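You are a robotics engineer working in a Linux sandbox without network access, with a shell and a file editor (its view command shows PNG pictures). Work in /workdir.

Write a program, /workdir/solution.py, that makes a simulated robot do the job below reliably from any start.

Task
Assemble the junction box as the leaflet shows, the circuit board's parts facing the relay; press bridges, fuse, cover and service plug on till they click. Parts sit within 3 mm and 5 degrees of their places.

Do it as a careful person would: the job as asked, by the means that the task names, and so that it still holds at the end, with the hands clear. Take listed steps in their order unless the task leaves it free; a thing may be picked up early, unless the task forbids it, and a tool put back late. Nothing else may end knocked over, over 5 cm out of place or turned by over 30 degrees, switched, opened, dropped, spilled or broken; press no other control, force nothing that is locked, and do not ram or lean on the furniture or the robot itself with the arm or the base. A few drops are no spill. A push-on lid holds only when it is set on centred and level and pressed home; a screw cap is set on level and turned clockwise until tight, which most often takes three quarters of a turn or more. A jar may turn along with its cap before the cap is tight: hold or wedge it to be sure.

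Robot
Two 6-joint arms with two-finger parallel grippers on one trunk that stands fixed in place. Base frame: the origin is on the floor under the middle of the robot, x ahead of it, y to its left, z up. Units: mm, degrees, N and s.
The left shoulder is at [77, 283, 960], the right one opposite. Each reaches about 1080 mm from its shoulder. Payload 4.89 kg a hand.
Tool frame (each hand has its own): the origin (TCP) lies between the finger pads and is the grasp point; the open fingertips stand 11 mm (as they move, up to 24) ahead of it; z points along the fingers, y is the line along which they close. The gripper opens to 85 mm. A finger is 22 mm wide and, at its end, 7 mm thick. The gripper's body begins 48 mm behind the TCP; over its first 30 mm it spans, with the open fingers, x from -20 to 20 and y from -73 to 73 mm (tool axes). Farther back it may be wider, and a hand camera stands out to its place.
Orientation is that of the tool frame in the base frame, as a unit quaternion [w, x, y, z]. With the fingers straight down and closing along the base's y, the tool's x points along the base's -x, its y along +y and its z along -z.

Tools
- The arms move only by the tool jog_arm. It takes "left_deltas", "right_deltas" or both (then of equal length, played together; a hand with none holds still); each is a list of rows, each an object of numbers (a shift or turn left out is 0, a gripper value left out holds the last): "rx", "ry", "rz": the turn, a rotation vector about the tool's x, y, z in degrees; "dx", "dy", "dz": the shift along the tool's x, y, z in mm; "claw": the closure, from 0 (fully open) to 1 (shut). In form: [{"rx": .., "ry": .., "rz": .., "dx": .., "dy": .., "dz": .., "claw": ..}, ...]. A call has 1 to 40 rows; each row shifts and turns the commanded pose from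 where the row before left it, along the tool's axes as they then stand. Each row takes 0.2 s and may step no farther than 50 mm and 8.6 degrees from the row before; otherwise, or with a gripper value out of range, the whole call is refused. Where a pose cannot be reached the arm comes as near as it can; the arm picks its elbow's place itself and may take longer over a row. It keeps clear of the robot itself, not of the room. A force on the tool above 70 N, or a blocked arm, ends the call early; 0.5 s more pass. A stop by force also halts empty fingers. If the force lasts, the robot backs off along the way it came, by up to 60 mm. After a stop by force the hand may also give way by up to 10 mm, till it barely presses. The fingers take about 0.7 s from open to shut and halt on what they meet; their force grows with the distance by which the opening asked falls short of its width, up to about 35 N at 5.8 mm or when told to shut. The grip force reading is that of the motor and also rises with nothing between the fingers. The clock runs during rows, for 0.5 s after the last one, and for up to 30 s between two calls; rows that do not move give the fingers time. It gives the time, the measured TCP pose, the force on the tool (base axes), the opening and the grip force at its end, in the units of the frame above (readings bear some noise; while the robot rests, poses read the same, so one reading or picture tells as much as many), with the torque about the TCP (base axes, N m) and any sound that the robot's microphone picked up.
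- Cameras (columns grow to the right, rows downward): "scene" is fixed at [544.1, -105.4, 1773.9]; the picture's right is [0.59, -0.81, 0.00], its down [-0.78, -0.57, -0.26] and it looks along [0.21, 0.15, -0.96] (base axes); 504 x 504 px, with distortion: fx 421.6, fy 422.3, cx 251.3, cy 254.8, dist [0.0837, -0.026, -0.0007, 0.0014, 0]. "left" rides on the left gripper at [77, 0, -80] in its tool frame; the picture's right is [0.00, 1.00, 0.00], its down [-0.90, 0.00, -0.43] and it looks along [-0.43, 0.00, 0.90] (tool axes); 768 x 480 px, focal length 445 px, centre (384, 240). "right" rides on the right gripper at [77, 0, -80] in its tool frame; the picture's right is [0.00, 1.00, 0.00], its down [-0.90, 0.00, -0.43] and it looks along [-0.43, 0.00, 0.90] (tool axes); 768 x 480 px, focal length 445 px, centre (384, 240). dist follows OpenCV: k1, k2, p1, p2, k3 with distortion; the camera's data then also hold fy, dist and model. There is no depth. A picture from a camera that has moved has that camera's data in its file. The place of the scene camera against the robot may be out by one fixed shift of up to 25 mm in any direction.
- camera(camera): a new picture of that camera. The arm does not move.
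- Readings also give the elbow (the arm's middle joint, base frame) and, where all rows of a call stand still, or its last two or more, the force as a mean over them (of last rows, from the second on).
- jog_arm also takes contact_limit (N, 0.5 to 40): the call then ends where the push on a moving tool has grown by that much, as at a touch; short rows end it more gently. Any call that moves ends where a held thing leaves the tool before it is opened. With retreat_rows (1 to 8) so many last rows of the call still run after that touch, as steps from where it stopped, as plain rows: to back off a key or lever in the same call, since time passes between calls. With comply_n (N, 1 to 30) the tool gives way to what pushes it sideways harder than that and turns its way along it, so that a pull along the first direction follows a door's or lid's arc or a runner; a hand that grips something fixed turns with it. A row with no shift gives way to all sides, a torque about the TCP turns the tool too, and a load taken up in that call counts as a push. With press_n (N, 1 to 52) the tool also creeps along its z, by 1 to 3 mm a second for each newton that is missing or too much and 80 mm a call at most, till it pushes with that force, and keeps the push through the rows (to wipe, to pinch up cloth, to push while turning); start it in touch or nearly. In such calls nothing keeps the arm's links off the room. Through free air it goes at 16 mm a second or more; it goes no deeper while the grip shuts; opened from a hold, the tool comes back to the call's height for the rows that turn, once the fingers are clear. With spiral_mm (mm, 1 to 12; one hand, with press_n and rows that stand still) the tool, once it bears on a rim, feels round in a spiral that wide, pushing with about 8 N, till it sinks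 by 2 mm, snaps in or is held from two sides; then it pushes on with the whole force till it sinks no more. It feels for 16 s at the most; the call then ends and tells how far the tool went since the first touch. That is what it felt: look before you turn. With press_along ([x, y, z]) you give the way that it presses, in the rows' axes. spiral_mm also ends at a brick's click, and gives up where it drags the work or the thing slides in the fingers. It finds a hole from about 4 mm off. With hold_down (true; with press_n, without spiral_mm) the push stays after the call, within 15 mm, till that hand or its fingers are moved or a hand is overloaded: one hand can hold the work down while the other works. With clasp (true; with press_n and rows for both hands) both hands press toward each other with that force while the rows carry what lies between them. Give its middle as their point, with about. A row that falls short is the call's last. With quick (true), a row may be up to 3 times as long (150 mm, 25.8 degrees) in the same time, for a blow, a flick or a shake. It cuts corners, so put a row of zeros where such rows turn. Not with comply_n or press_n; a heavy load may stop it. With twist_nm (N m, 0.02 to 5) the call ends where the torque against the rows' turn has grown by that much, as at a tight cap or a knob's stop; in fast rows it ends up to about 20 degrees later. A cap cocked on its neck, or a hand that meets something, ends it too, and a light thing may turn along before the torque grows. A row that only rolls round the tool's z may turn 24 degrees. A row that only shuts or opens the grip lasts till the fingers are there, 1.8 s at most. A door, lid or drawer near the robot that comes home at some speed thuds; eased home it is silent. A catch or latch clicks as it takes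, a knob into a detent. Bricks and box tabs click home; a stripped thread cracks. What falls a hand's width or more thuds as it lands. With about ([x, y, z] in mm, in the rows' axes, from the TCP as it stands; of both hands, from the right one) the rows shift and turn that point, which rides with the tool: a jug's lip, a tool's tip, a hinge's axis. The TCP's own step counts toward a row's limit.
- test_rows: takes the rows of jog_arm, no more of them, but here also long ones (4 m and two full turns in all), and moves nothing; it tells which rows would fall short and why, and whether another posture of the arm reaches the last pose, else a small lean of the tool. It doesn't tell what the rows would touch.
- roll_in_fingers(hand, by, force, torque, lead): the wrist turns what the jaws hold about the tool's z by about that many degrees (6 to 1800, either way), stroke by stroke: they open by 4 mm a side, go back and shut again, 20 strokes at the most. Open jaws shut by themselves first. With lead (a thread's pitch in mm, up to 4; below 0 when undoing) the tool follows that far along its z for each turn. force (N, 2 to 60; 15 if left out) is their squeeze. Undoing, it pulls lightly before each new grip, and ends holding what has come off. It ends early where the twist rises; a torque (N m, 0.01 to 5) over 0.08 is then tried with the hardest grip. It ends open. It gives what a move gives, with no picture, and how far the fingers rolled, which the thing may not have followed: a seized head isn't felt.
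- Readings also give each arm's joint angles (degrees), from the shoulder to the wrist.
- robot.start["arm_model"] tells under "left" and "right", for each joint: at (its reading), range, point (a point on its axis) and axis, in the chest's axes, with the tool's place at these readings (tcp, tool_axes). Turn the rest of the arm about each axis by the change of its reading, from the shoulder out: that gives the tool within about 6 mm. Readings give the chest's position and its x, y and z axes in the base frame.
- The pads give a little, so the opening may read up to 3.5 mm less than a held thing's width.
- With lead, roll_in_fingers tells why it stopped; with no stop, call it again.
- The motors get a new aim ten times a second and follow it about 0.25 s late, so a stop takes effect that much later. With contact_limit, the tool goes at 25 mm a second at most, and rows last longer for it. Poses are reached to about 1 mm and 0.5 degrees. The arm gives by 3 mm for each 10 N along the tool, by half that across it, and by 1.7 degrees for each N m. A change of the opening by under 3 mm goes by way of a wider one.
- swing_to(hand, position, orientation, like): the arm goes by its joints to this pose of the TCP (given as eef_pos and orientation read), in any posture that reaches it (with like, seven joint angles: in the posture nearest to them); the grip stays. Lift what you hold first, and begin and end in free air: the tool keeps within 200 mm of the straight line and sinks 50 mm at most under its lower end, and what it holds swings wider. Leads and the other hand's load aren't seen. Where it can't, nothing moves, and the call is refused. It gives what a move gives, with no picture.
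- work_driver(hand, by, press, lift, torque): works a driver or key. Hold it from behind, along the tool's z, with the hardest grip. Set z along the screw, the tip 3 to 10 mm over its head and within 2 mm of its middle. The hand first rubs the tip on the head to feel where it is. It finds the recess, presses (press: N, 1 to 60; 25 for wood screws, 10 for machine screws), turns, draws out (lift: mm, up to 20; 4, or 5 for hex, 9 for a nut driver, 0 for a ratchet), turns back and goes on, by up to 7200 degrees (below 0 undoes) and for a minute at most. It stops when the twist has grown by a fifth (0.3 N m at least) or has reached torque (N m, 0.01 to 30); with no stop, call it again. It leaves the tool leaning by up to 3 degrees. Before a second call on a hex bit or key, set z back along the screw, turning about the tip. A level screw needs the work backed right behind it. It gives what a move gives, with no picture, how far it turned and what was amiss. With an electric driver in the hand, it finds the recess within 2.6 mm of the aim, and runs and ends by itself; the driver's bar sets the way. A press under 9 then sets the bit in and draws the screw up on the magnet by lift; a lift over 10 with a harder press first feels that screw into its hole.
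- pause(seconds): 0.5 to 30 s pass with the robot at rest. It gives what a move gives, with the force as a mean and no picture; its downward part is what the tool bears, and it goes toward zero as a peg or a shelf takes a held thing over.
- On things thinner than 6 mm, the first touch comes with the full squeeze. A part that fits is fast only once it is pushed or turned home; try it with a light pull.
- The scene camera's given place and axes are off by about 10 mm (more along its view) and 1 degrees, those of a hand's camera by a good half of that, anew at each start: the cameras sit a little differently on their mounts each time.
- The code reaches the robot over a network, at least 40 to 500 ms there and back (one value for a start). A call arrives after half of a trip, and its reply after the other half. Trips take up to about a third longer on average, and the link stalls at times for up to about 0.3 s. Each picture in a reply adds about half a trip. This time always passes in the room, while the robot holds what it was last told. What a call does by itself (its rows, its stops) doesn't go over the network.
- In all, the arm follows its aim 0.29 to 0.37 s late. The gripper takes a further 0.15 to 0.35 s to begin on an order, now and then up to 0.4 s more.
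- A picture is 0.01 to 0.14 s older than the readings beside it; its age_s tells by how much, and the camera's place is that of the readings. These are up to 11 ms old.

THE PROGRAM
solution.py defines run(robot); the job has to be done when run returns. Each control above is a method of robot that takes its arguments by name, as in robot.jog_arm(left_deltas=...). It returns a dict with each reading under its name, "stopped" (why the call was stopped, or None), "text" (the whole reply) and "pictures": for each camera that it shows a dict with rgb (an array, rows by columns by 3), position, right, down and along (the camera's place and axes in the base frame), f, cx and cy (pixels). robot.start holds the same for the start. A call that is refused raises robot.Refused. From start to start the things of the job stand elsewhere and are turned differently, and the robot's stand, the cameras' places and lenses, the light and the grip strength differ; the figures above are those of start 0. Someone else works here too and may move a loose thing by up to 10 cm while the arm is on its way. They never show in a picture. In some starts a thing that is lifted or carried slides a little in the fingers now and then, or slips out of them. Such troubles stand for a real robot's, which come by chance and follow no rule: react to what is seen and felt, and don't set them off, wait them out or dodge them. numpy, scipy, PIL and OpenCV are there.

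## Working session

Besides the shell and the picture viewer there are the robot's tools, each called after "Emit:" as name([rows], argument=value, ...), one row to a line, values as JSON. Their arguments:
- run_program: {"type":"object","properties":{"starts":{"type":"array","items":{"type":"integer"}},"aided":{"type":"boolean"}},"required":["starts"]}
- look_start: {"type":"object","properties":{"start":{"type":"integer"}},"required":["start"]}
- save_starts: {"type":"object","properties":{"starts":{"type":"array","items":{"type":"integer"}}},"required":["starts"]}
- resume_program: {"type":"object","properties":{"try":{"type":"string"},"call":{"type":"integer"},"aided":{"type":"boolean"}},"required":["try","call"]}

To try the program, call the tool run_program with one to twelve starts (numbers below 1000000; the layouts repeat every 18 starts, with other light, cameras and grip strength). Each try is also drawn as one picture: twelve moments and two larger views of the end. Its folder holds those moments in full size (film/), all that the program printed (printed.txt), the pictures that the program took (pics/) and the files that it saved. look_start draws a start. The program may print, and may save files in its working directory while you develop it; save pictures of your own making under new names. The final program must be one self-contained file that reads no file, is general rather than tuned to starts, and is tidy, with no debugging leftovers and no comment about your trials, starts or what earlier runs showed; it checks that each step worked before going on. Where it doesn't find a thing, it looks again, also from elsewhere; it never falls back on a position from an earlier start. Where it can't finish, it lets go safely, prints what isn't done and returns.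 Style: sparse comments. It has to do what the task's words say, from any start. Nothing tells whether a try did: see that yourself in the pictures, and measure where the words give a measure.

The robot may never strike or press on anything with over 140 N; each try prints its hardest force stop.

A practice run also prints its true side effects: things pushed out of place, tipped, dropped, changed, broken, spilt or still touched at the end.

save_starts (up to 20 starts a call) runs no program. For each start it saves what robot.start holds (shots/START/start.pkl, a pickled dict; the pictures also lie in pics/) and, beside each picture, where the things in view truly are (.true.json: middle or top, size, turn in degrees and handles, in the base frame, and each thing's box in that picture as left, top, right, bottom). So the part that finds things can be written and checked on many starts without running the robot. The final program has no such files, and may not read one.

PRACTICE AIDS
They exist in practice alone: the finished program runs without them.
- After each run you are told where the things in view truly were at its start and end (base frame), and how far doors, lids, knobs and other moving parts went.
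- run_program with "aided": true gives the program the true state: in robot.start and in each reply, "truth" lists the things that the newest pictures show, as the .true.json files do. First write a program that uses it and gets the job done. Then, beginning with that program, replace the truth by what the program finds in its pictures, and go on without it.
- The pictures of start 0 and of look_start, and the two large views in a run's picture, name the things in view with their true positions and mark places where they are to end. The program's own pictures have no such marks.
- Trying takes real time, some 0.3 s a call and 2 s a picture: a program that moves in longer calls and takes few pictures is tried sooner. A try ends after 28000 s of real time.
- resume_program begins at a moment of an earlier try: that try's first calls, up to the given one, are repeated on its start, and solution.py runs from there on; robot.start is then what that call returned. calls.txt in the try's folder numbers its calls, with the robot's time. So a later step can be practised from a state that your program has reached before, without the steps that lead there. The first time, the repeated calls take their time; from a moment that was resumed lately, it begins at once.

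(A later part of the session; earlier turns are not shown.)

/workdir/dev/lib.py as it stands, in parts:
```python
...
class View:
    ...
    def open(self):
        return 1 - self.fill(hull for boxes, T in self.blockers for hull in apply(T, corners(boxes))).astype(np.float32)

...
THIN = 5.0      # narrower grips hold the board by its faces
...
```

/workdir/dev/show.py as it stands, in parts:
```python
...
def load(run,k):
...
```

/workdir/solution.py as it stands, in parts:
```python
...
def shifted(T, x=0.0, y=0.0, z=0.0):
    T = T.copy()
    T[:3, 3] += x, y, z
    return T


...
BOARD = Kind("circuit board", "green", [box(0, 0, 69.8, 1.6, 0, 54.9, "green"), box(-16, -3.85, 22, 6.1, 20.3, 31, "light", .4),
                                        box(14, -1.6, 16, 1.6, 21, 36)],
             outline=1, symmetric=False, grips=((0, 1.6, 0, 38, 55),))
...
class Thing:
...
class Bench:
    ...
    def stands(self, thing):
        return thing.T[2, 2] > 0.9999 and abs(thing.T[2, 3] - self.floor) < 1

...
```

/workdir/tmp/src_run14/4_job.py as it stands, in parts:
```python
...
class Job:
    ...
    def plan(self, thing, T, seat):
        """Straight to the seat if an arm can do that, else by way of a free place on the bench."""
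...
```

```bash
cd /workdir && sed -n 292,308p src/5_job.py; cat src/3_*.py; cat dev/sum.py dev/build.py
```

```text
        log("   gap", arm.gap, "force", arm.force, "off", brief(inv(tool(0)) @ arm.T))  #D
        if not max(grip.width - 4, 0.7) < arm.gap < grip.width + 2.5:
            arm.open_to(plan.opening)
            self.lose(thing)
            raise Trouble(f"the {thing.kind.name} was not gripped")

        # The fingers centre the part and square it up.
        view = arm.look()
        off = inv(view.tool) @ thing.T @ grip.T
        held = screw(np.r_[off[:3, 3], turn_of(off)] * [1, 0, 1, 0, 1, 0]) @ inv(grip.T)
        bench.loose = [other for other in bench.loose if other is not thing]
        seen, _ = fit([view], thing.kind, view.tool @ held, view.tool @ pose(z=10), [.8, .5, .8, 0, 1, 0], bench.shapes())
        arm.load = Load(thing.kind, held, inv(view.tool) @ seen, arm.gap, plan.opening, grip.depth)
        if arm.partner.load:
            self.let_go(arm.partner)
        else:
            self.lift(arm, thing)


# ---------------------------------------------------------------- the arms

CAMERA = np.array([[0, -0.903, -0.43, 77], [1, 0, 0, 0], [0, -0.43, 0.903, -80], [0, 0, 0, 1]], float)
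WIDEST = 85.0


def fingertip(gap):
    """How far the fingertips stand ahead of the TCP."""
    return 24.1 - 55 * (1 - np.sqrt(1 - ((gap / 2 - 5) / 58) ** 2))


def finger_boxes(gap):
    tip = fingertip(gap)
    return np.array([box(0, s * (gap / 2 + out), length, width, tip - back, tip - front) for s in SIDES
                     for out, length, width, back, front in ((3.5, 23.5, 9, 39, -1), (10.5, 16, 8, 40, 5), (16, 33, 36, 70, 37))])


def hand_balls(gap):
    """Balls (x, y, z, radius) that cover the fingers, the gripper, its camera and the wrist."""
    finger = ([[x, 3.6, -back, 3.7] for x in (-7.5, 0, 7.5) for back in (3.6, 11, 19, 27)]
              + [[x, 10, -back, 3.7] for x in (-3.5, 3.5) for back in (9.5, 17, 25)]
              + [[-6, 9, -42, 10], [6, 9, -42, 10], [0, 26, -53, 10]])
    return np.array([[x, s * (gap / 2 + y), fingertip(gap) + z, radius] for s in SIDES for x, y, z, radius in finger]
                    + [[0, y, -67, 21] for y in (-53, -26, 0, 26, 53)]
                    + [[82, 0, -98, 30], [55, 0, -115, 16], [-42, 0, -103, 27],
                       [0, 0, -125, 40], [0, 0, -165, 42], [0, 0, -205, 46], [0, 0, -255, 62]])


def downward(yaw, tilt=0.0):
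    """The tool pointing down, leaning by tilt away from its camera."""
    return pose(yaw=yaw, pitch=180 - tilt)


def aimed(target, yaw, tilt, reach):
    """The tool's pose at which its camera looks at a point from that far."""
    camera = downward(yaw, tilt) @ CAMERA
    return shifted(downward(yaw, tilt), *(target - camera[:3, 2] * reach - camera[:3, 3]))


def lean_and_yaw(T):
    axis = np.cross([0, 0, -1], T[:3, 2])
    lean = axis / max(norm(axis), 1e-9) * np.degrees(np.arctan2(norm(axis), -T[2, 2]))
    return lean, yaw_of(screw([0, 0, 0, *-lean]) @ T @ downward(0))


@dataclass
class Load:
    kind: Kind
    T: np.ndarray           # in the tool's frame
    seen: np.ndarray        # the same, as the hand's camera makes it out
    gap: float              # of the fingers, when they took it
    opening: float          # to let go of it
    depth: float            # how far they then have to draw back
    dropped: bool = False
    doubtful: bool = False  # it is no longer held as it was taken, and how is not known
    mishaps: int = 0


class Arm:
    def __init__(self, robot, side, readings):
        self.robot, self.side, self.readings = robot, side, readings
        model = robot.start["arm_model"][side]
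        points, axes = np.array(model["point"]), np.array(model["axis"])
        self.shoulder = points[0] + robot.start["chest position"]
        self.upper = norm(np.cross(points[3] - points[1], axes[1]))
        self.fore = norm(np.cross(points[4] - points[3], axes[1]))
        self.offset = (points[6] - points[0]) @ axes[1]
        self.wrist = abs((points[6] - points[5]) @ axes[5])
        self.length = (points[5] - model["tcp"]) @ UP
        self.outward = np.sign(self.shoulder[1])
        self.rest = pose(420, 480 * self.outward, 1080) @ downward(0)
        self.picture = robot.start["pictures"][side]
        self.camera = inv(self.T) @ View(self.picture).given
        self.mount = np.eye(4)
        self.aim = self.T       # the commanded pose
        self.partner = None
        self.load = None
        self.clicked = False
        self.failures = Counter()   # of each grip

    @property
    def T(self):
        w, x, y, z = self.readings[self.side + "_orientation"]
        return shifted(screw([0, 0, 0, *Rotation.from_quat([x, y, z, w]).as_rotvec(degrees=True)]), *self.readings[self.side + "_eef_pos"])

    @property
    def gap(self):
        return float(np.clip(self.readings[self.side + "_finger_gap"], 0, WIDEST))

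    @property
    def holding(self):
        return bool(self.load) and not self.load.dropped and self.gap > 0.7

    def joints(self, T):
        """For one tool pose or many: the wrist's first joint as seen from the shoulder, the way to it from the second, and ahead."""
        centre = T[..., :3, 3] - self.length * T[..., :3, 2] - self.shoulder
        heading = np.arctan2(centre[..., 1], centre[..., 0]) - np.arcsin(np.clip(self.offset / norm(centre[..., :2], axis=-1), -1, 1))
        ahead = np.stack([np.cos(heading), np.sin(heading), 0 * heading], -1)
        link = unit(np.cross(T[..., :3, 2], np.cross(ahead, UP)))
        return centre + self.wrist * link - self.offset * np.cross(UP, ahead), link, ahead

    def posture(self, T):
        """The distance from shoulder to wrist, the last joint's angle and the arm's heading."""
        wrist, link, ahead = self.joints(T)
        roll = np.arctan2((link * T[..., :3, 1]).sum(-1), (link * T[..., :3, 0]).sum(-1))
        return norm(wrist, axis=-1), np.degrees(roll), np.degrees(np.arctan2(ahead[..., 1], ahead[..., 0]))

    def reaches(self, T, spare=0.0):
        stretch, roll, _ = self.posture(T)
        return (230 < stretch) & (stretch < self.upper + self.fore - 6 - spare) & (abs(roll) < 172 - spare / 2)

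    def body(self, poses, gap=None):
        """Balls that cover hand, wrist and forearm at each pose: with that gap, else as the hand is, with its load."""
        poses, balls = np.asarray(poses), hand_balls(self.gap if gap is None else gap)
        if self.load and gap is None:
            balls = np.vstack([balls, np.pad(apply(self.load.T, self.load.kind.skin), ((0, 0), (0, 1)))])
        wrist, _, ahead = self.joints(poses)
        stretch, aside = norm(wrist, axis=1, keepdims=True), np.cross(UP, ahead)
        bend = np.arccos(np.clip((self.fore ** 2 + stretch ** 2 - self.upper ** 2) / (2 * self.fore * stretch), -1, 1))
        forearm = np.sin(bend) * np.cross(unit(wrist), aside) - np.cos(bend) * unit(wrist)
        links = [wrist + share * self.offset * aside for share in (0, 0.5, 1)] + [wrist + far * forearm for far in (70, 140, 210)]
        centres = np.hstack([ride(poses, balls[:, :3]), np.stack(links, 1) + self.shoulder])
        radii = np.r_[balls[:, 3], 56, 48, 52, 45, 45, 45]
        return np.dstack([centres, np.tile(radii, (len(poses), 1))])

    def line(self, A, B, shares):
        """Poses between two, turning the way round that the last joint allows."""
        (lean_a, yaw_a), (lean_b, yaw_b) = lean_and_yaw(A), lean_and_yaw(B)
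        swing = sum(self.posture(B)[1:]) - sum(self.posture(A)[1:])
        turn = swing + wrap(yaw_b - yaw_a - swing)
        shares = np.array(shares)[:, None]
        leans = Rotation.from_rotvec(lean_a + shares * (lean_b - lean_a), degrees=True)
        poses = np.tile(np.eye(4), (len(shares), 1, 1))
        poses[:, :3, :3] = (leans * Rotation.from_rotvec((yaw_a + shares * turn) * UP, degrees=True)).as_matrix()
        poses[:, :3, 3] = A[:3, 3] + shares * (B[:3, 3] - A[:3, 3])
        return poses @ downward(0)

    def steps(self, A, B, shift, turn):
        """How many steps of this size the line takes."""
        poses = self.line(A, B, np.linspace(0, 1, 5))
        return max(apart(A, B)[0] / shift, sum(apart(*pair)[1] for pair in zip(poses, poses[1:])) / turn)

    def hear(self, reply):
        self.readings.update(reply)
        self.clicked |= "snap" in str(reply.get("heard"))
        if self.load and "left the tool" in str(reply["stopped"]):
            self.load.dropped = True
        return reply

    def call(self, rows, **options):
        return self.hear(self.robot.jog_arm(**{self.side + "_deltas": rows}, **options))

    def follow(self, poses, **options):
        """Runs through the poses; gives the reply of the last call."""
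        while True:
            rows = []
            for T in poses[:40]:
                step, self.aim = inv(self.aim) @ T, T
                rows.append(dict(zip(("dx", "dy", "dz", "rx", "ry", "rz"), map(float, [*step[:3, 3], *turn_of(step)]))))
            reply, poses = self.call(rows, **options), poses[40:]
            if reply["stopped"] or apart(self.aim, self.T)[0] > 15:
                self.aim = self.T
                return reply
            if not len(poses):
                return reply

    def travel(self, waypoints, speed=42.0):
        """With a load, it stops at a light touch."""
        poses, start = [], self.aim
        for goal in waypoints:
            count = int(self.steps(start, goal, min(speed, 20) if self.load else speed, 7.5) + 3)
            pace = np.minimum(np.minimum(np.arange(count) + 1, (count - np.arange(count)) * 0.9), 3)
            poses.extend(self.line(start, goal, np.cumsum(pace) / pace.sum()))
            start = goal
        reply = self.follow(poses + 3 * [start], **({"contact_limit": 3} if self.load else {}))
        if self.load and not self.holding:
            raise Trouble(f"the {self.load.kind.name} slipped out")
        if reply["stopped"] or apart(start, self.T)[0] > 15:
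            log("   stopped", (reply["stopped"] or "")[:80], self.force, self.gap, brief(inv(start) @ self.T))  #D
            raise Trouble(f"the {self.side} arm was stopped on its way")

    def settle(self, goal):
        """A short move in free air that ends free of the drift that relative rows gather."""
        if apart(self.aim, goal)[0] > 12:
            self.travel([goal], 20)
        x, y, z, w = Rotation.from_matrix(goal[:3, :3]).as_quat().tolist()
        try:
            reply = self.hear(self.robot.swing_to(hand=self.side, position=goal[:3, 3].tolist(), orientation=[w, x, y, z],
                                                  like=self.readings[self.side + "_joint angles"]))
            self.aim = self.T if reply["stopped"] else goal
        except self.robot.Refused as refusal:
            log("swing refused", refusal)  #D
            self.aim = self.T
            reply = self.creep(goal, 3)
        if reply["stopped"]:
            log("   stopped", reply["stopped"], self.force, self.gap)  #D
            raise Trouble(f"the {self.side} arm was stopped on its way")

    def creep(self, goal, step, limit=None):
        """A slow straight move; with limit it ends at a touch of that force."""
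        start, count = self.aim, int(self.steps(self.aim, goal, step, 2.0)) + 1
        reply = self.follow(self.line(start, goal, np.arange(1, count + 1) / count), **({"contact_limit": limit} if limit else {}))
        if "on the row's line" in (reply["stopped"] or ""):
            way = goal[:3, 3] - start[:3, 3]
            self.aim, = self.line(start, goal, [(self.T[:3, 3] - start[:3, 3]) @ way / max(way @ way, 1e-6)])
        return reply

    def open_to(self, gap):
        return self.call([{"claw": float(np.clip(1 - gap / WIDEST, 0, 1))}])

    def view(self, T=None):
        """The last picture; with T, placed as if the tool had stood there."""
        view = View(self.picture, self.mount)
        if T is not None:
            view.T = T @ self.camera @ self.mount
        view.tool = view.T @ inv(self.camera @ self.mount)
        view.blockers = [(finger_boxes(self.gap), view.tool)]
        return view

    def look(self):
        reply = self.robot.camera(camera=self.side)
        _STATE["truth"] = reply.get("truth") or []  #D
        self.picture = reply["pictures"][self.side]
        keep(self, self.view())  #D
        return self.view()
"""sum.py RUN: per start: troubles, last board tilt, last lines"""
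import sys,glob,re
for d in sorted(glob.glob(f'/workdir/runs/{int(sys.argv[1]):03d}_start*'),key=lambda d:int(d.split('start')[1])):
    L=open(d+'/log.txt').read().split('\n')
    last={}
    for l in L:
        if m:=re.search(r'seated (.*?) \[.*TRUE \[(.*)\] tilt (\d+)',l): last[m[1]]=(max(abs(float(x)) for x in m[2].split()),int(m[3]))
    odd={k:v for k,v in last.items() if v[0]>2.5 or v[1]>2}
    print(d.split('start')[1],'n',len(last),'board',last.get('circuit board'),'odd',odd,'clicks',sum('snap' in l for l in L),'pressed',sum('pressed' in l for l in L),'troubles',sum('TROUBLE' in l for l in L))
import sys,glob,re
final='final' in sys.argv
extra=[a for a in sys.argv[1:] if a.endswith('.py')]
s=''.join(open(f).read() for f in sorted(glob.glob('/workdir/src/*.py')))
if final:
    s=''.join(l for l in s.splitlines(True) if not l.rstrip().endswith('#D')).replace(' as refusal:',':')
else:
    s+=open('/workdir/dev/devlib.py').read()
s+=''.join('\n\n'+open(f).read() for f in extra)
compile(s,'solution.py','exec')
open('/workdir/solution.py' if 'lib' not in sys.argv else '/workdir/dev/lib.py','w').write(s); print(len(s.splitlines()),'lines')
```

```bash
cd /workdir && sed -n 120,260p src/1_shapes.py; cat tmp/syn2.py tmp/syn3.py
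```

```text
        self.points = corners(self.boxes).reshape(-1, 3)
        self.size = np.ptp(self.points, axis=0)
        self.middle = (self.points.min(0) + self.points.max(0)) / 2
        self.radius = norm(self.points - self.middle, axis=1).max()

    @cached_property
    def skin(self):
        """Points spread over the surface."""
        points = np.array([p for b in self.boxes for p in product(*(np.linspace(b[k], b[k + 3], int((b[k + 3] - b[k]) / 22 + 2))
                                                                    for k in range(3)))])
        return points[distance(self.boxes, points) > -0.1]

    @cached_property
    def patches(self):
        """Middles and outward areas of patches of the coloured surface and of its light marks, and which are marks."""
        found = []
        for (k, b), axis, side in product(enumerate(self.boxes), range(3), (0, 1)):
            mark = k >= self.outline and (b[7:] == TINTS["light"]).all()
            if mark or k < self.outline:
                size, counts = b[3:6] - b[:3], np.ceil((b[3:6] - b[:3]) / (self.radius / 3.5)).astype(int)
                shares = [[side] if j == axis else (np.arange(counts[j]) + 0.5) / counts[j] for j in range(3)]
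                area = np.eye(3)[axis] * (2 * side - 1) * np.prod(np.delete(size / counts, axis))
                found += [[*b[:3] + share * size, *area, mark] for share in product(*shares) if norm(area) > 5]
        found = np.array(found)
        found = found[distance(self.boxes, found[:, :3] + 0.04 * unit(found[:, 3:6])) > 0]
        return found[:, :3], found[:, 3:6], found[:, 6].astype(int)


SIDES = (1, -1)
CONTACTOR = Kind("contactor", "black", [box(0, 0, 44, 36, 0, 41.6, "dark", .6)]
                 + [box(12 * s, 0, 6, 6, 41.6, 53, "light", 2.9) for s in SIDES]
                 + [box(0, 18.05 * s, 36.2, .1, 18.9, 37.2, "light") for s in SIDES],
                 outline=1, grips=((0, 36, 0, 17, 41), (90, 44, 0, 17, 41)))
BRIDGE = Kind("bridge", "orange", [box(0, 0, 51, 15.8, 0, 11, "warm", .3), box(0, 0, 50.8, 15.8, 11, 19.4, "warm", 1.2)],
              grips=((0, 16, 0, 3, 19), (90, 51, 0, 3, 19)))
FUSE = Kind("fuse", "white", [box(0, 0, 39, 21.7, 0, 30, "any", .6), box(0, 0, 72, 4, 9.5, 21, "any"),
                              box(0, 0, 35.6, 21, 29.9, 30, "cream")],
            outline=1, grips=((0, 22, 0, 7, 30), (90, 72, 0, 6, 21)))
RESISTOR = Kind("resistor", "gold", [box(0, 0, 50, 17.8, 0, 25.2, "warm", .6), box(0, 0, 48.5, 15.4, 25.2, 28, "warm")],
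                grips=((0, 18, 0, 15, 26), (90, 50, 0, 15, 26)))
RELAY = Kind("relay", "blue", [box(0, 0, 29.8, 23.9, 0, 34, "blue", .6)], grips=((0, 24, 0, 15, 34), (90, 30, 0, 15, 34)))
BOARD = Kind("circuit board", "green", [box(0, 0, 69.8, 1.6, 0, 54.9, "green"), box(-16, -3.85, 22, 6.1, 20.3, 31, "light", .4),
                                        box(14, -1.6, 16, 1.6, 21, 36)],
             outline=1, symmetric=False, grips=((0, 1.6, 0, 38, 55), (90, 70, 0, 30, 55)))
BARE_BOARD = Kind("bare board", "green", BOARD.boxes[:1])
PLUG = Kind("service plug", "orange", [box(0, 0, 31, 25.5, 0, 28.5, "warm", .3), box(0, 0, 47.8, 37.9, 28.5, 32.4, "warm", .6),
                                       box(0, 0, 39.8, 13.9, 32.4, 50.1, "warm", 1.5)],
            grips=((0, 14, 0, 34.5, 50), (90, 40, 0, 34.5, 50)))
COVER = Kind("cover", "yellow", [box(82, -12, 50, 30, 69, 69.1, "warm"), box(0, -12, 59.7, 11.7, 69, 86.9, "any", 1.5)]
             + [box(0, 76.3 * s, 246, 3.4, 66, 69, "dark") for s in SIDES]
             + [box(121.3 * s, 0, 3.4, 156, 66, 69, "dark") for s in SIDES] + [box(0, 0, 238, 148, 63, 66)]
             + [box(0, 76.3 * s, 246, 3.4, 0, 66) for s in SIDES] + [box(121.3 * s, 0, 3.4, 156, 0, 66) for s in SIDES],
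             outline=1, symmetric=False, grips=((0, 12, -12, 71.5, 87),))
BASE = Kind("base", "grey", [box(0, 0, 250, 160, 0, 8), box(0, 0, 238, 148, 8, 19.9), box(0, 35, 72, 30, 20, 49.6, "dark", .5),
                             box(0, 35, 18.2, 12.4, 49.6, 69, "warm", 1.5)]
            + [box(-70 + 29.6 * s, -44, 11.5, 11.3, 20, 41.8, "warm") for s in SIDES]
            + [box(-70 + 38 * s, -44, 4, 11, 20, 41.8) for s in SIDES]
            + [box(28 * s, 35, 6, 6, 49.6, 61, "light", 2.9) for s in SIDES], outline=3, symmetric=False)
HOLDER = Kind("board holder", "navy", [box(0, 0, 90, 35.8, 0, 16, "blue", .6), box(0, 0, 70, 3, 16, 59)])
EMPTY_HOLDER = Kind("empty holder", "navy", HOLDER.boxes[:1])
LEAFLET = Kind("leaflet", "white", [box(0, 15 + 15 * k, 420, 30, 0 if k == 0 else 30 * k - 30, 30 * k + 30) for k in range(9)]
               + [box(0, 96, 420, 193, 0, 5)], symmetric=False)
# Middles of the white lettering on the base: K1, K2, F1, K3, R1.
LETTERS = np.array([[-75.67, 62.9, 20], [74.75, 63, 20], [-70.63, -63.85, 20], [7.77, -63.95, 20], [74.24, -63.9, 20]])


@dataclass(eq=False)
class Thing:
    kind: Kind
    T: np.ndarray
    score: float = 0.0
    blur: float = 0.0       # how far off the pose may be
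    views: tuple = ()       # pictures that show it as it lies now

    @property
    def middle(self):
        return apply(self.T, self.kind.middle)


@dataclass(eq=False)
class Seat:
    name: str
    kind: Kind
    T: np.ndarray           # on the base
    entry: float            # the height over the seat at which the part is first guided
    clicks: bool = False

    @property
    def hover(self):
        """The height over the seat at which the part's hold is checked."""
        return self.entry + (60 if self.kind is COVER else 20)


SEATS = (Seat("contactor K1", CONTACTOR, pose(-75, 35, 8), 12), Seat("contactor K2", CONTACTOR, pose(75, 35, 8), 12),
         Seat("bridge at K1", BRIDGE, pose(-45.5, 35, 49.6), 11.5, True), Seat("bridge at K2", BRIDGE, pose(45.5, 35, 49.6), 11.5, True),
         Seat("fuse", FUSE, pose(-70, -44, 20), 12.5, True),
         Seat("resistor", RESISTOR, pose(75, -44, 8), 12), Seat("relay", RELAY, pose(8, -44, 8), 12),
         Seat("circuit board", BOARD, pose(0, -5, 8), 12),
         Seat("cover", COVER, pose(0, 0, 8), 12, True), Seat("service plug", PLUG, pose(0, 35, 49.6), 27.5, True))
import sys; sys.path.insert(0,'/workdir/dev')
from t_synth import *
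ims=[]
for seed in map(int,sys.argv[1:]):
    job=world(seed); b=job.bench
    try: dry(job)
    except Trouble as e: print(seed,job.now,e)
    im=np.full((520,640,3),255,np.uint8); P=lambda p:np.int32(np.c_[320-p[:,1]/2.2,(1250-p[:,0])/2.2])
    cv2.polylines(im,[P(b.outline)],True,(200,150,0))
    for t in b.things:
        for h in hulls(t): cv2.polylines(im,[cv2.convexHull(P(h))],True,(0,0,0))
    for a in job.arms: cv2.circle(im,tuple(P(a.shoulder[None])[0]),int(926/2.2),(0,0,255))
    ims.append(im)
    seat=job.open_seats()[0]
    for t in b.all_of(seat.kind):
        print(' thing',brief(t.T),'picks',[(a.side,g.cost) for g in grips(t.kind) for a in job.arms if takes(b,a,g,t.T,t)][:8])
    print(' seats',[(a.side,g.cost,turn) for g in grips(seat.kind) for a in job.arms for turn in ((0,180) if seat.kind.symmetric else (0,)) if g.cost<70 and takes(b,a,g,b.base.T@seat.T@pose(yaw=turn),(b.all_of(seat.kind) or [None])[0])][:12])
    for a in job.arms:
        if a.load: print(' at',brief(a.aim),a.posture(a.aim),a.upper+a.fore)
montage(ims,3)
import sys; sys.path.insert(0,'/workdir/dev')
from t_synth import *
for seed in map(int,sys.argv[1:]):
    job=world(seed); b=job.bench; t=b.all_of(BOARD)[0]; print(seed,brief(t.T),brief(b.base.T))
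    b.loose=[x for x in b.loose if x.kind in (BOARD,EMPTY_HOLDER,COVER,LEAFLET,PLUG)]
    for s in SEATS[:7]: b.fitted[s]=Thing(s.kind,b.base.T@s.T)
    H=b.base.T@SEATS[7].T
    for g,a in product(grips(BOARD),job.arms):
        if g.cost<100 and a.reaches(t.T@g.T): print(a.side,g.cost,brief(g.T),np.round(a.posture(t.T@g.T)),takes(b,a,g,t.T,t),'| seat',np.round(a.posture(H@g.T)),b.rooms(a,[H@g.T],g.width,[t]).round(1),takes(b,a,g,H,t))
```

```bash
cd /workdir && cat > tmp/force_edge.py <<'EOF'
_direct = direct_plans


def direct_plans(bench, arms, thing, T, seat, most):
    plans = list(_direct(bench, arms, thing, T, seat, most))
    edge = [plan for plan in plans if seat.kind is BOARD and plan.grip.width > THIN and bench.stands(Thing(BOARD, shifted(T, z=-4)))]
    yield from edge or plans
EOF
python3 dev/build.py tmp/force_edge.py; python3 dev/build.py lib; python3 tmp/syn3.py 4 31 2>&1 | head -60
```

```text
2213 lines
2204 lines
4 [972.4 226.2 744.  -95.6   0.    0. ] [842.6  35.5 740.   38.6   0.    0. ]
left 58 [ -0.   -0.6  47.5 -90.    8.  180. ] [792.  -2.  -4.] 85.0 | seat [803. 148. -19.] [12.9] None
left 66 [  -0.    -1.3   48.6  -90.    16.  -180. ] [760.  -2.  -4.] 85.0 | seat [837. 150. -20.] [12.1] None
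left 74 [ -0.   -2.   49.2 -90.   24.  180. ] [731.  -2.  -4.] 85.0 | seat [871. 152. -21.] [11.6] None
left 82 [ -0.   -2.6  49.5 -90.   32.  180. ] [707.  -2.  -3.] None | seat [904. 154. -22.] [11.1] None
left 90 [  -0.    -2.9   49.5  -90.    40.  -180. ] [689.  -2.  -3.] None | seat [937. 157. -23.] [10.9] None
left 98 [ -0.   -2.7  49.  -90.   48.  180. ] [677.  -2.  -3.] None | seat [967. 160. -23.] [10.6] None
31 [ 930.8  137.   744.  -103.6    0.     0. ] [808.1 -37.6 740.   63.9   0.    0. ]
left 0 [ -0.   0.  62. 180.   0. 180.] [811. -94. -10.] None | seat [777.  87. -23.] [11.7] 19.6
left 0 [  0.  -0.  62.  -0.   0. 180.] [811.  86. -10.] None | seat [777. -93. -23.] [11.7] 19.6
left 8 [ -2.2   0.   63.3 180.    8.  180. ] [809. -96.  -7.] None | seat [781.  89. -25.] [12.1] 19.6
left 10 [ -2.2   0.   63.3  -0.   -8.  180. ] [809.  84.  -7.] None | seat [781. -91. -25.] [12.1] 19.6
left 16 [-16.   0.  62. 180.   0. 180.] [809. -95.  -9.] None | seat [779.  88. -24.] [11.7] 19.6
left 16 [-16.  -0.  62.  -0.   0. 180.] [809.  85.  -9.] None | seat [779. -92. -24.] [11.7] 19.6
left 16 [ -4.6   0.   64.1 180.   16.  180. ] [808. -99.  -5.] None | seat [786.  91. -27.] [12.4] 19.6
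left 18 [ -4.6   0.   64.1  -0.  -16.  180. ] [808.  81.  -5.] None | seat [786. -89. -27.] [12.4] 19.6
left 24 [ 13.8   0.   63.3 180.    8.  180. ] [809. -95.  -8.] None | seat [779.  88. -24.] [12.1] 19.6
left 24 [-18.2   0.   63.3 180.    8.  180. ] [808. -97.  -6.] None | seat [783.  90. -26.] [12.1] 19.6
left 24 [ -7.    0.   64.4 180.   24.  180. ] [ 808. -102.   -3.] None | seat [791.  94. -30.] [12.7] 19.6
left 26 [ -7.    0.   64.4  -0.  -24.  180. ] [808.  78.  -3.] None | seat [791. -86. -30.] [12.7] 19.6
left 26 [ 13.8   0.   63.3  -0.   -8.  180. ] [809.  85.  -8.] None | seat [779. -92. -24.] [12.1] 19.6
left 26 [-18.2   0.   63.3  -0.   -8.  180. ] [808.  83.  -6.] None | seat [783. -90. -26.] [12.1] 19.6
left 32 [ 11.4   0.   64.1 180.   16.  180. ] [808. -98.  -6.] None | seat [783.  90. -26.] [12.4] 19.6
left 32 [-20.6   0.   64.1 180.   16.  180. ] [ 808. -100.   -4.] None | seat [789.  92. -28.] [12.4] 19.6
left 32 [ -9.2   0.   64.1 180.   32.  180. ] [ 809. -105.   -1.] None | seat [798.  96. -32.] [12.8] None
left 34 [ -9.2   0.   64.1  -0.  -32.  180. ] [809.  75.  -1.] None | seat [798. -84. -32.] [12.8] None
left 34 [ 11.4   0.   64.1  -0.  -16.  180. ] [808.  82.  -6.] None | seat [783. -90. -26.] [12.4] 19.6
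left 34 [-20.6   0.   64.1  -0.  -16.  180. ] [808.  80.  -4.] None | seat [789. -88. -28.] [12.4] 19.6
left 40 [  9.    0.   64.4 180.   24.  180. ] [ 807. -101.   -4.] None | seat [788.  93. -29.] [12.7] 19.6
left 40 [-23.    0.   64.4 180.   24.  180. ] [ 809. -103.   -2.] None | seat [795.  95. -31.] [12.7] 19.6
left 42 [  9.    0.   64.4  -0.  -24.  180. ] [807.  79.  -4.] None | seat [788. -87. -29.] [12.7] 19.6
left 42 [-23.    0.   64.4  -0.  -24.  180. ] [809.  77.  -2.] None | seat [795. -85. -31.] [12.7] 19.6
left 48 [  6.8   0.   64.1 180.   32.  180. ] [ 808. -104.   -2.] None | seat [794.  95. -31.] [12.8] 19.6
left 48 [-25.2   0.   64.1 180.   32.  180. ] [ 811. -106.    0.] None | seat [802.  98. -33.] [12.8] None
right 48 [ 12.9  -0.   62.2  -0.   48.  180. ] [807.  50.  16.] 19.6 | seat [ 923. -152.   26.] [11.3] None
right 50 [ 12.9   0.   62.2 180.  -48.  180. ] [ 807. -130.   16.] 19.6 | seat [923.  28.  26.] [11.3] None
left 50 [  6.8   0.   64.1  -0.  -32.  180. ] [808.  76.  -2.] None | seat [794. -85. -31.] [12.8] 19.6
left 50 [-25.2   0.   64.1  -0.  -32.  180. ] [811.  74.   0.] None | seat [802. -82. -33.] [12.8] None
left 50 [ -0.   -0.   46.2 -90.    0.  180. ] [809.  -4. -10.] None | seat [775. 177. -23.] [14.] None
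left 56 [  4.8   0.   63.4 180.   40.  180. ] [ 810. -107.   -0.] None | seat [800.  98. -32.] [12.8] None
right 56 [ 27.2  -0.   63.4  -0.   40.  180. ] [808.  53.  16.] 19.6 | seat [ 907. -149.   25.] [12.8] None
right 56 [ 14.   -0.   60.5  -0.   56.  180. ] [803.  46.  14.] None | seat [ 951. -157.   27.] [6.6] None
right 58 [ 14.    0.   60.5 180.  -56.  180. ] [ 803. -134.   14.] 19.6 | seat [951.  23.  27.] [6.6] None
right 58 [ 27.2   0.   63.4 180.  -40.  180. ] [ 808. -127.   16.] 19.6 | seat [907.  31.  25.] [12.8] None
left 58 [  4.8   0.   63.4  -0.  -40.  180. ] [810.  73.  -0.] None | seat [800. -82. -32.] [12.8] None
left 58 [ -0.   -0.6  47.5 -90.    8.  180. ] [774.  -4.  -9.] 85.0 | seat [812. 177. -23.] [12.9] None
right 64 [ 28.9  -0.   62.2  -0.   48.  180. ] [797.  51.  15.] 19.6 | seat [ 937. -153.   26.] [11.3] None
right 66 [ 28.9   0.   62.2 180.  -48.  180. ] [ 797. -129.   15.] 19.6 | seat [937.  27.  26.] [11.3] None
left 66 [  -0.    -1.3   48.6  -90.    16.  -180. ] [742.  -4.  -9.] 85.0 | seat [850. 177. -23.] [12.1] None
right 72 [ 30.   -0.   60.5  -0.   56.  180. ] [792.  48.  13.] None | seat [ 965. -157.   27.] [6.6] None
right 74 [ 30.    0.   60.5 180.  -56.  180. ] [ 792. -132.   13.] 19.6 | seat [965.  23.  27.] [6.6] None
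left 74 [ -0.   -2.   49.2 -90.   24.  180. ] [713.  -4.  -9.] 85.0 | seat [887. 177. -23.] [11.6] None
left 82 [ -0.   -2.6  49.5 -90.   32.  180. ] [689.  -4.  -9.] None | seat [924. 177. -23.] [11.1] None
left 90 [  -0.    -2.9   49.5  -90.    40.  -180. ] [671.  -4.  -9.] None | seat [959. 178. -23.] [10.9] None
left 98 [ -0.   -2.7  49.  -90.   48.  180. ] [659.  -3.  -9.] None | seat [991. 178. -23.] [10.6] None
```

```bash
cd /workdir && python3 - <<'EOF'
import json,glob
for s in range(18):
    f=glob.glob(f'shots/{s}/pics/*scene*.true.json')[0]
    t=json.load(open(f))
    t=t if isinstance(t,list) else t.get('things',t)
    if s==0: print(t[0]); print([x['name'] for x in t])
    d={x['name']:x for x in t}
    def g(n):
        x=[v for k,v in d.items() if n in k]
        if not x: return None
        x=x[0]; p=x.get('middle') or x.get('top'); return [round(p[0]),round(p[1]),round(x.get('turn',0))]
    print(s,'base',g('base'),'board',g('circuit'),'cover',g('cover'))
EOF
```

```text
{'name': 'junction box base', 'centre': [845.0, 146.0, 775.0], 'size': [250.0, 160.0, 70.0], 'yaw': -99.0, 'tilt': 0, 'foot_top_z': [740.0, 810.0], 'box': [183, 160, 295, 267]}
['junction box base', 'black contactor', 'black contactor', 'blue relay', 'gold resistor', 'green circuit board', 'white fuse', 'copper bridge', 'copper bridge', 'clear cover', 'orange service plug']Traceback (most recent call last):
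  File "<stdin>", line 12, in <module>
  File "<stdin>", line 11, in g
TypeError: 'NoneType' object is not subscriptable
```

Emit:
run_program(starts=[216,220,225], aided=true)

```text
start 216: the program ran to its end; ended at 831 s after 314 calls; force stops 0; side effects: none; picture: runs/033_start216/film.png
truly, at the start (base frame, mm): junction box base middle [845.0, 146.0, 775.0], turned -99.0 degrees; black contactor middle [951.0, -40.0, 766.0], turned -104.0 degrees; black contactor middle [694.0, -211.0, 766.0], turned -86.0 degrees; blue relay middle [868.0, -107.0, 757.0], turned 176.0 degrees; gold resistor middle [1015.0, -11.0, 754.0], turned 151.0 degrees; green circuit board middle [965.0, 422.0, 771.0], turned -87.0 degrees; white fuse middle [688.0, 28.0, 755.0], turned 47.0 degrees; copper bridge middle [844.0, -272.0, 749.0], turned -86.0 degrees; copper bridge middle [718.0, -90.0, 749.0], turned -149.0 degrees; clear cover middle [834.0, 461.0, 783.0], turned -81.0 degrees; orange service plug middle [693.0, 353.0, 765.0], turned -20.0 degrees
truly, at the end (base frame, mm): junction box base middle [845.0, 147.0, 775.0], turned -99.0 degrees; black contactor middle [868.0, 68.0, 774.0], turned -98.0 degrees; black contactor middle [891.0, 216.0, 774.0], turned -99.0 degrees; blue relay middle [800.0, 146.0, 765.0], turned -99.0 degrees; gold resistor middle [790.0, 80.0, 762.0], turned 81.0 degrees; green circuit board middle [836.0, 148.0, 775.0], turned -99.0 degrees; white fuse middle [812.0, 222.0, 775.0], turned 81.0 degrees; copper bridge middle [872.0, 96.0, 800.0], turned -98.0 degrees; copper bridge middle [886.0, 186.0, 800.0], turned -99.0 degrees; clear cover middle [845.0, 147.0, 792.0], turned -98.0 degrees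; orange service plug middle [879.0, 141.0, 815.0], turned -99.0 degrees
The junction box is assembled.

start 220: the program ran to its end; ended at 981 s after 330 calls; force stops 0; side effects: none; picture: runs/033_start220/film.png
truly, at the start (base frame, mm): junction box base middle [810.0, 118.0, 775.0], turned -93.0 degrees; black contactor middle [783.0, -278.0, 766.0], turned 145.0 degrees; black contactor middle [942.0, -30.0, 766.0], turned 93.0 degrees; blue relay middle [741.0, -177.0, 757.0], turned -89.0 degrees; gold resistor middle [801.0, -349.0, 754.0], turned -28.0 degrees; green circuit board middle [927.0, 321.0, 771.0], turned -52.0 degrees; white fuse middle [810.0, -92.0, 755.0], turned 109.0 degrees; copper bridge middle [910.0, -188.0, 749.0], turned 108.0 degrees; copper bridge middle [706.0, -108.0, 749.0], turned -145.0 degrees; clear cover middle [721.0, 425.0, 783.0], turned -98.0 degrees; orange service plug middle [626.0, 184.0, 765.0], turned 91.0 degrees
truly, at the end (base frame, mm): junction box base middle [810.0, 118.0, 775.0], turned -93.0 degrees; black contactor middle [848.0, 191.0, 774.0], turned 87.0 degrees; black contactor middle [841.0, 42.0, 774.0], turned 87.0 degrees; blue relay middle [765.0, 113.0, 765.0], turned -93.0 degrees; gold resistor middle [762.0, 45.0, 762.0], turned 87.0 degrees; green circuit board middle [801.0, 118.0, 775.0], turned -93.0 degrees; white fuse middle [770.0, 190.0, 775.0], turned 87.0 degrees; copper bridge middle [842.0, 71.0, 800.0], turned 87.0 degrees; copper bridge middle [847.0, 162.0, 800.0], turned -93.0 degrees; clear cover middle [810.0, 118.0, 792.0], turned -93.0 degrees; orange service plug middle [845.0, 116.0, 815.0], turned 87.0 degrees
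Mishap: the left arm was stopped on its way
The junction box is assembled.

start 225: the program ran to its end; ended at 774 s after 293 calls; force stops 0; side effects: none; picture: runs/033_start225/film.png
truly, at the start (base frame, mm): junction box base middle [692.0, 25.0, 775.0], turned 165.0 degrees; black contactor middle [712.0, -172.0, 766.0], turned -158.0 degrees; black contactor middle [831.0, -187.0, 766.0], turned -125.0 degrees; blue relay middle [516.0, -48.0, 757.0], turned 170.0 degrees; gold resistor middle [500.0, -240.0, 754.0], turned 95.0 degrees; green circuit board middle [805.0, 217.0, 771.0], turned -70.0 degrees; white fuse middle [622.0, 185.0, 755.0], turned 45.0 degrees; copper bridge middle [530.0, -170.0, 749.0], turned -121.0 degrees; copper bridge middle [713.0, -275.0, 749.0], turned -168.0 degrees; clear cover middle [659.0, 387.0, 783.0], turned -100.0 degrees; orange service plug middle [497.0, 66.0, 765.0], turned -85.0 degrees; board holder middle [810.0, 219.0, 748.0], turned -70.0 degrees; leaflet middle [971.0, 184.0, 873.0], turned -88.0 degrees
truly, at the end (base frame, mm): junction box base middle [692.0, 25.0, 775.0], turned 165.0 degrees; black contactor middle [756.0, -29.0, 774.0], turned 166.0 degrees; black contactor middle [611.0, 9.0, 774.0], turned 165.0 degrees; blue relay middle [696.0, 69.0, 765.0], turned 165.0 degrees; gold resistor middle [630.0, 86.0, 762.0], turned 165.0 degrees; green circuit board middle [694.0, 33.0, 775.0], turned 165.0 degrees; white fuse middle [771.0, 49.0, 775.0], turned 165.0 degrees; copper bridge middle [639.0, 2.0, 800.0], turned 165.0 degrees; copper bridge middle [727.0, -21.0, 800.0], turned 166.0 degrees; clear cover middle [692.0, 25.0, 792.0], turned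 165.0 degrees; orange service plug middle [683.0, -9.0, 815.0], turned -15.0 degrees
Mishap: the fuse did not come up as it should
The junction box is assembled.
```

```bash
cd /workdir && python3 dev/sum.py 33; for s in 216 220 225; do echo == $s; awk '/circuit board (left|right) grip/{p=1} /^.*cover (left|right) grip/{p=0} p' runs/033_start$s/log.txt | cut -c1-170 | head -24; grep -B3 -A1 -E "TROUBLE" runs/033_start$s/log.txt | cut -c1-200; done
```

```text
216 n 10 board (0.9, 1) odd {} clicks 5 pressed 0 troubles 0
220 n 10 board (1.0, 2) odd {} clicks 5 pressed 0 troubles 1
225 n 10 board (0.6, 1) odd {} clicks 5 pressed 0 troubles 1
== 216
circuit board left grip 0 direct [970.2 422.7 744.4 -86.7  -0.    3.7]
      [look 76 at 648.5]
   measured [970.1 422.5 744.4 -87.8   0.    3.9] share 0.96 moved [ 0.1 -0.1 -0.  -1.  -0.   0.1]
   measured [970.7 422.8 743.3 -87.3   0.    4.4] share 0.84 moved [-0.1  0.4 -1.1 -0.6  0.   0.7]
      [look 77 at 654.8]
   measured [970.7 423.2 743.5 -87.3   0.1   4.1] share 0.92 moved [-0.4  0.1  0.2 -0.   0.1 -0.3]
   measured [970.8 423.  743.  -87.3   0.3   4.1] share 0.84 moved [-0.2  0.1 -0.3 -0.   0.2 -0.3]
   gap 1.5 force [-0.5 -0.9  0.4] off [ 0.2  0.2 -0.3 -0.2  0.  -0.2]
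      [look 78 at 659.1]
   lifted None 1.5 [ 0.  -0.5  0.9]
      [look 79 at 661.4]
   hold -2.0 0.29 [0.26] TRUE [-1.4 -0.3  1.3] tilt 4
      [look 80 at 677.2]
   hold 1.5 0.15 [0.13] TRUE [-0.8 -0.6  1.3] tilt 0
   hover base [ 0.3 -0.2  0.   0.   0.   0. ] 1
   down [ 0.6  0.9 -1.3  0.1  0.1 -0.2] [0.1 0.7 3.3] 1.5  
   rocked 11.1 [ 0.4 10.1 61.1] 7.7 36.6 [-1.2  1.   0.3] False
   rocked -2.9 [ 0.5 -2.6 60.5] 7.0 36.6 [-0.1  0.6  0.9] False
      [look 81 at 703.8]
   base [ 0.1  0.4  0.  -0.1  0.   0. ] 3
   seated circuit board [ 0.   0.5  0.1 -0.2  0.   1.6] 0.84 TRUE [ 0.9 -0.5 -0.8] tilt 1
   way round [0.56 0.   0.   0.  ]
      [look 82 at 706.1]
   base [ 0.  0.  0. -0.  0.  0.] 3
== 220
circuit board left grip 0 direct [930.1 324.8 744.  -51.7   0.    2.4]
      [look 81 at 780.3]
   measured [929.5 324.5 744.  -51.8   0.    2.6] share 0.67 moved [-0.1 -0.7 -0.  -0.   0.   0.2]
   measured [929.4 324.  743.8 -51.5   0.    1.4] share 0.56 moved [ 0.3 -1.  -0.1  0.2  0.  -1. ]
      [look 82 at 787.5]
   measured [929.6 324.5 743.6 -51.6   0.1   2.1] share 0.74 moved [-0.3  0.5 -0.2 -0.1  0.1  0.7]
   measured [929.5 324.2 743.5 -51.6   0.3   1.8] share 0.63 moved [-0.2  0.2 -0.3 -0.1  0.3  0.4]
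   gap 1.6 force [-0.4 -0.3 -0.4] off [-0.7  0.7 -0.  -0.  -0.1 -0.2]
      [look 83 at 792.7]
   lifted None 1.6 [0.7 0.2 0.6]
      [look 84 at 795.7]
   hold 0.0 0.84 [0.84] TRUE [0.6 0.4 0.4] tilt 2
      [look 85 at 809.3]
   hold 0.0 0.87 [0.87] TRUE [ 0.8 -0.5  0.7] tilt 1
   hover base None 0
   down [ 0.5  0.5 -0.5  0.2  0.1  0.1] [0.8 0.4 5. ] 1.6  
   rocked 11.5 [ 1.5 10.4 61.5] 8.0 37.2 [-0.8  0.2 -0.7] False
   rocked -3.1 [ 1.7 -3.7 60.8] 8.0 37.2 [0.  0.2 0.4] False
      [look 86 at 838.7]
   base [0.2 0.1 0.  0.1 0.  0. ] 3
   seated circuit board [ 0.   0.8  0.2 -0.1  0.1  2.9] 0.68 TRUE [ 1.1 -0.5 -0.4] tilt 2
   way round [0.96 0.   0.   0.  ]
      [look 87 at 841.8]
   base [ 0.1  0.1  0.  -0.   0.   0. ] 3
      [look 35 at 327.7]
   hold 0.0 0.95 [0.95] TRUE [ 0.4 -0.7 -0.5] tilt 0
   stopped stopped in row 7 (left hand): the force on the tool changed by as much as was as [ 0.5 -1.3  7.4] 5.8 [ 21.  -92.5  -5.7  -3.6   0.3  -0.2]
TROUBLE the left arm was stopped on its way
      [look 36 at 333.8]
== 225
circuit board left grip 0 direct [809.4 218.4 744.2 -70.5  -0.    3.4]
      [look 70 at 566.8]
   measured [809.6 218.2 744.1 -68.9  -0.1   2.5] share 0.91 moved [ 0.2  0.1 -0.2  1.6  0.  -0.9]
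   measured [809.5 218.6 743.5 -71.1   0.4   3.9] share 0.85 moved [-0.2  0.2 -0.7 -0.6  0.4  0.5]
      [look 71 at 573.3]
   measured [809.9 218.7 743.7 -69.8   0.4   3.6] share 0.84 moved [ 0.1  0.4  0.2  1.3  0.  -0.3]
   measured [809.5 218.7 743.5 -70.    0.6   3.3] share 0.81 moved [-0.   0.   0.   1.1  0.2 -0.6]
   gap 1.5 force [0.5 0.4 0.1] off [ 0.4 -0.2 -0.3 -0.1 -0.   0.2]
      [look 72 at 579.0]
   lifted None 1.5 [0.8 0.5 0.1]
      [look 73 at 582.0]
   hold 1.0 0.55 [0.51] TRUE [0.6 0.4 0.1] tilt 3
      [look 74 at 593.8]
   hold 0.0 0.59 [0.59] TRUE [-0.2 -0.4  0.2] tilt 1
   hover base [ 0.2 -0.1  0.   0.   0.   0. ] 1
   down [ 0.  -0.1 -0.5  0.3  0.1 -0.1] [-0.4  0.2  3.9] 1.5  
   rocked 10.9 [ 2.3 10.5 61.5] 7.2 37.4 [-0.2  2.5 -0.3] False
   rocked -2.5 [ 1.8 -2.4 62.1] 7.0 37.4 [-0.5 -0.4  0.9] False
      [look 75 at 621.0]
   base [-0.1  0.3  0.   0.   0.   0. ] 3
   seated circuit board [ 0.   0.7  0.1 -0.1  0.   2.2] 0.88 TRUE [-0.3 -0.7 -0.6] tilt 1
   way round [0.92 0.   0.   0.  ]
      [look 76 at 623.8]
   base [ 0.   0.1  0.  -0.   0.   0. ] 3
      [look 45 at 360.9]
   hold 18.0 0.72 [0.1] TRUE [  0.4   0.5 -18.6] tilt 0
   set down [-0.2  0.1 -0.2  0.1  0.1 -0.1]
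TROUBLE the fuse did not come up as it should
fuse left grip 0 direct [621.6 184.8 740.2  44.9   0.    0. ]
```

```bash
cd /workdir && python3 - <<'EOF'
import json,glob
for s in range(18):
    d={}
    for f in glob.glob(f'shots/{s}/pics/*.true.json'):
        t=json.load(open(f)); t=t if isinstance(t,list) else t.get('things',t)
        d.update({x['name']:x for x in t})
    def g(n):
        x=[v for k,v in d.items() if n in k]
        if not x: return None
        x=x[0]; p=x['centre']; return [round(p[0]),round(p[1]),round(x['yaw'])]
    print(s,'base',g('base'),'board',g('circuit'),'cover',g('cover'))
EOF
```

```text
0 base [845, 146, -99] board [965, 422, -87] cover [834, 461, -81]
1 base [786, 34, 10] board [907, 208, -89] cover [746, 312, -88]
2 base [659, 78, -92] board [786, 358, -124] cover [568, 375, -177]
3 base [635, 86, 5] board [839, 310, -105] cover [685, 417, -99]
4 base [810, 118, -93] board [927, 321, -52] cover [721, 425, -98]
5 base [710, 45, -93] board [873, 302, -103] cover [751, 378, -90]
6 base [700, 109, 175] board [789, 265, -88] cover [625, 389, 59]
7 base [625, 50, -90] board [730, 339, -80] cover [557, 362, -74]
8 base [750, -45, -70] board [929, 248, -104] cover [775, 263, -105]
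9 base [692, 25, 165] board [805, 217, -70] cover [659, 387, -100]
10 base [599, 34, 8] board [832, 239, -72] cover [680, 321, -78]
11 base [779, -53, -112] board [865, 181, -96] cover [724, 258, -84]
12 base [753, -15, -77] board [919, 261, -105] cover [738, 252, 163]
13 base [751, 129, -84] board [898, 333, -75] cover [713, 417, 10]
14 base [824, 112, -98] board [978, 378, -75] cover [834, 415, -88]
15 base [751, 37, -22] board [910, 317, -95] cover [711, 330, 90]
16 base [771, -1, -91] board [912, 137, -124] cover [765, 407, 74]
17 base [663, 59, 2] board [889, 240, -88] cover [628, 336, -87]
```

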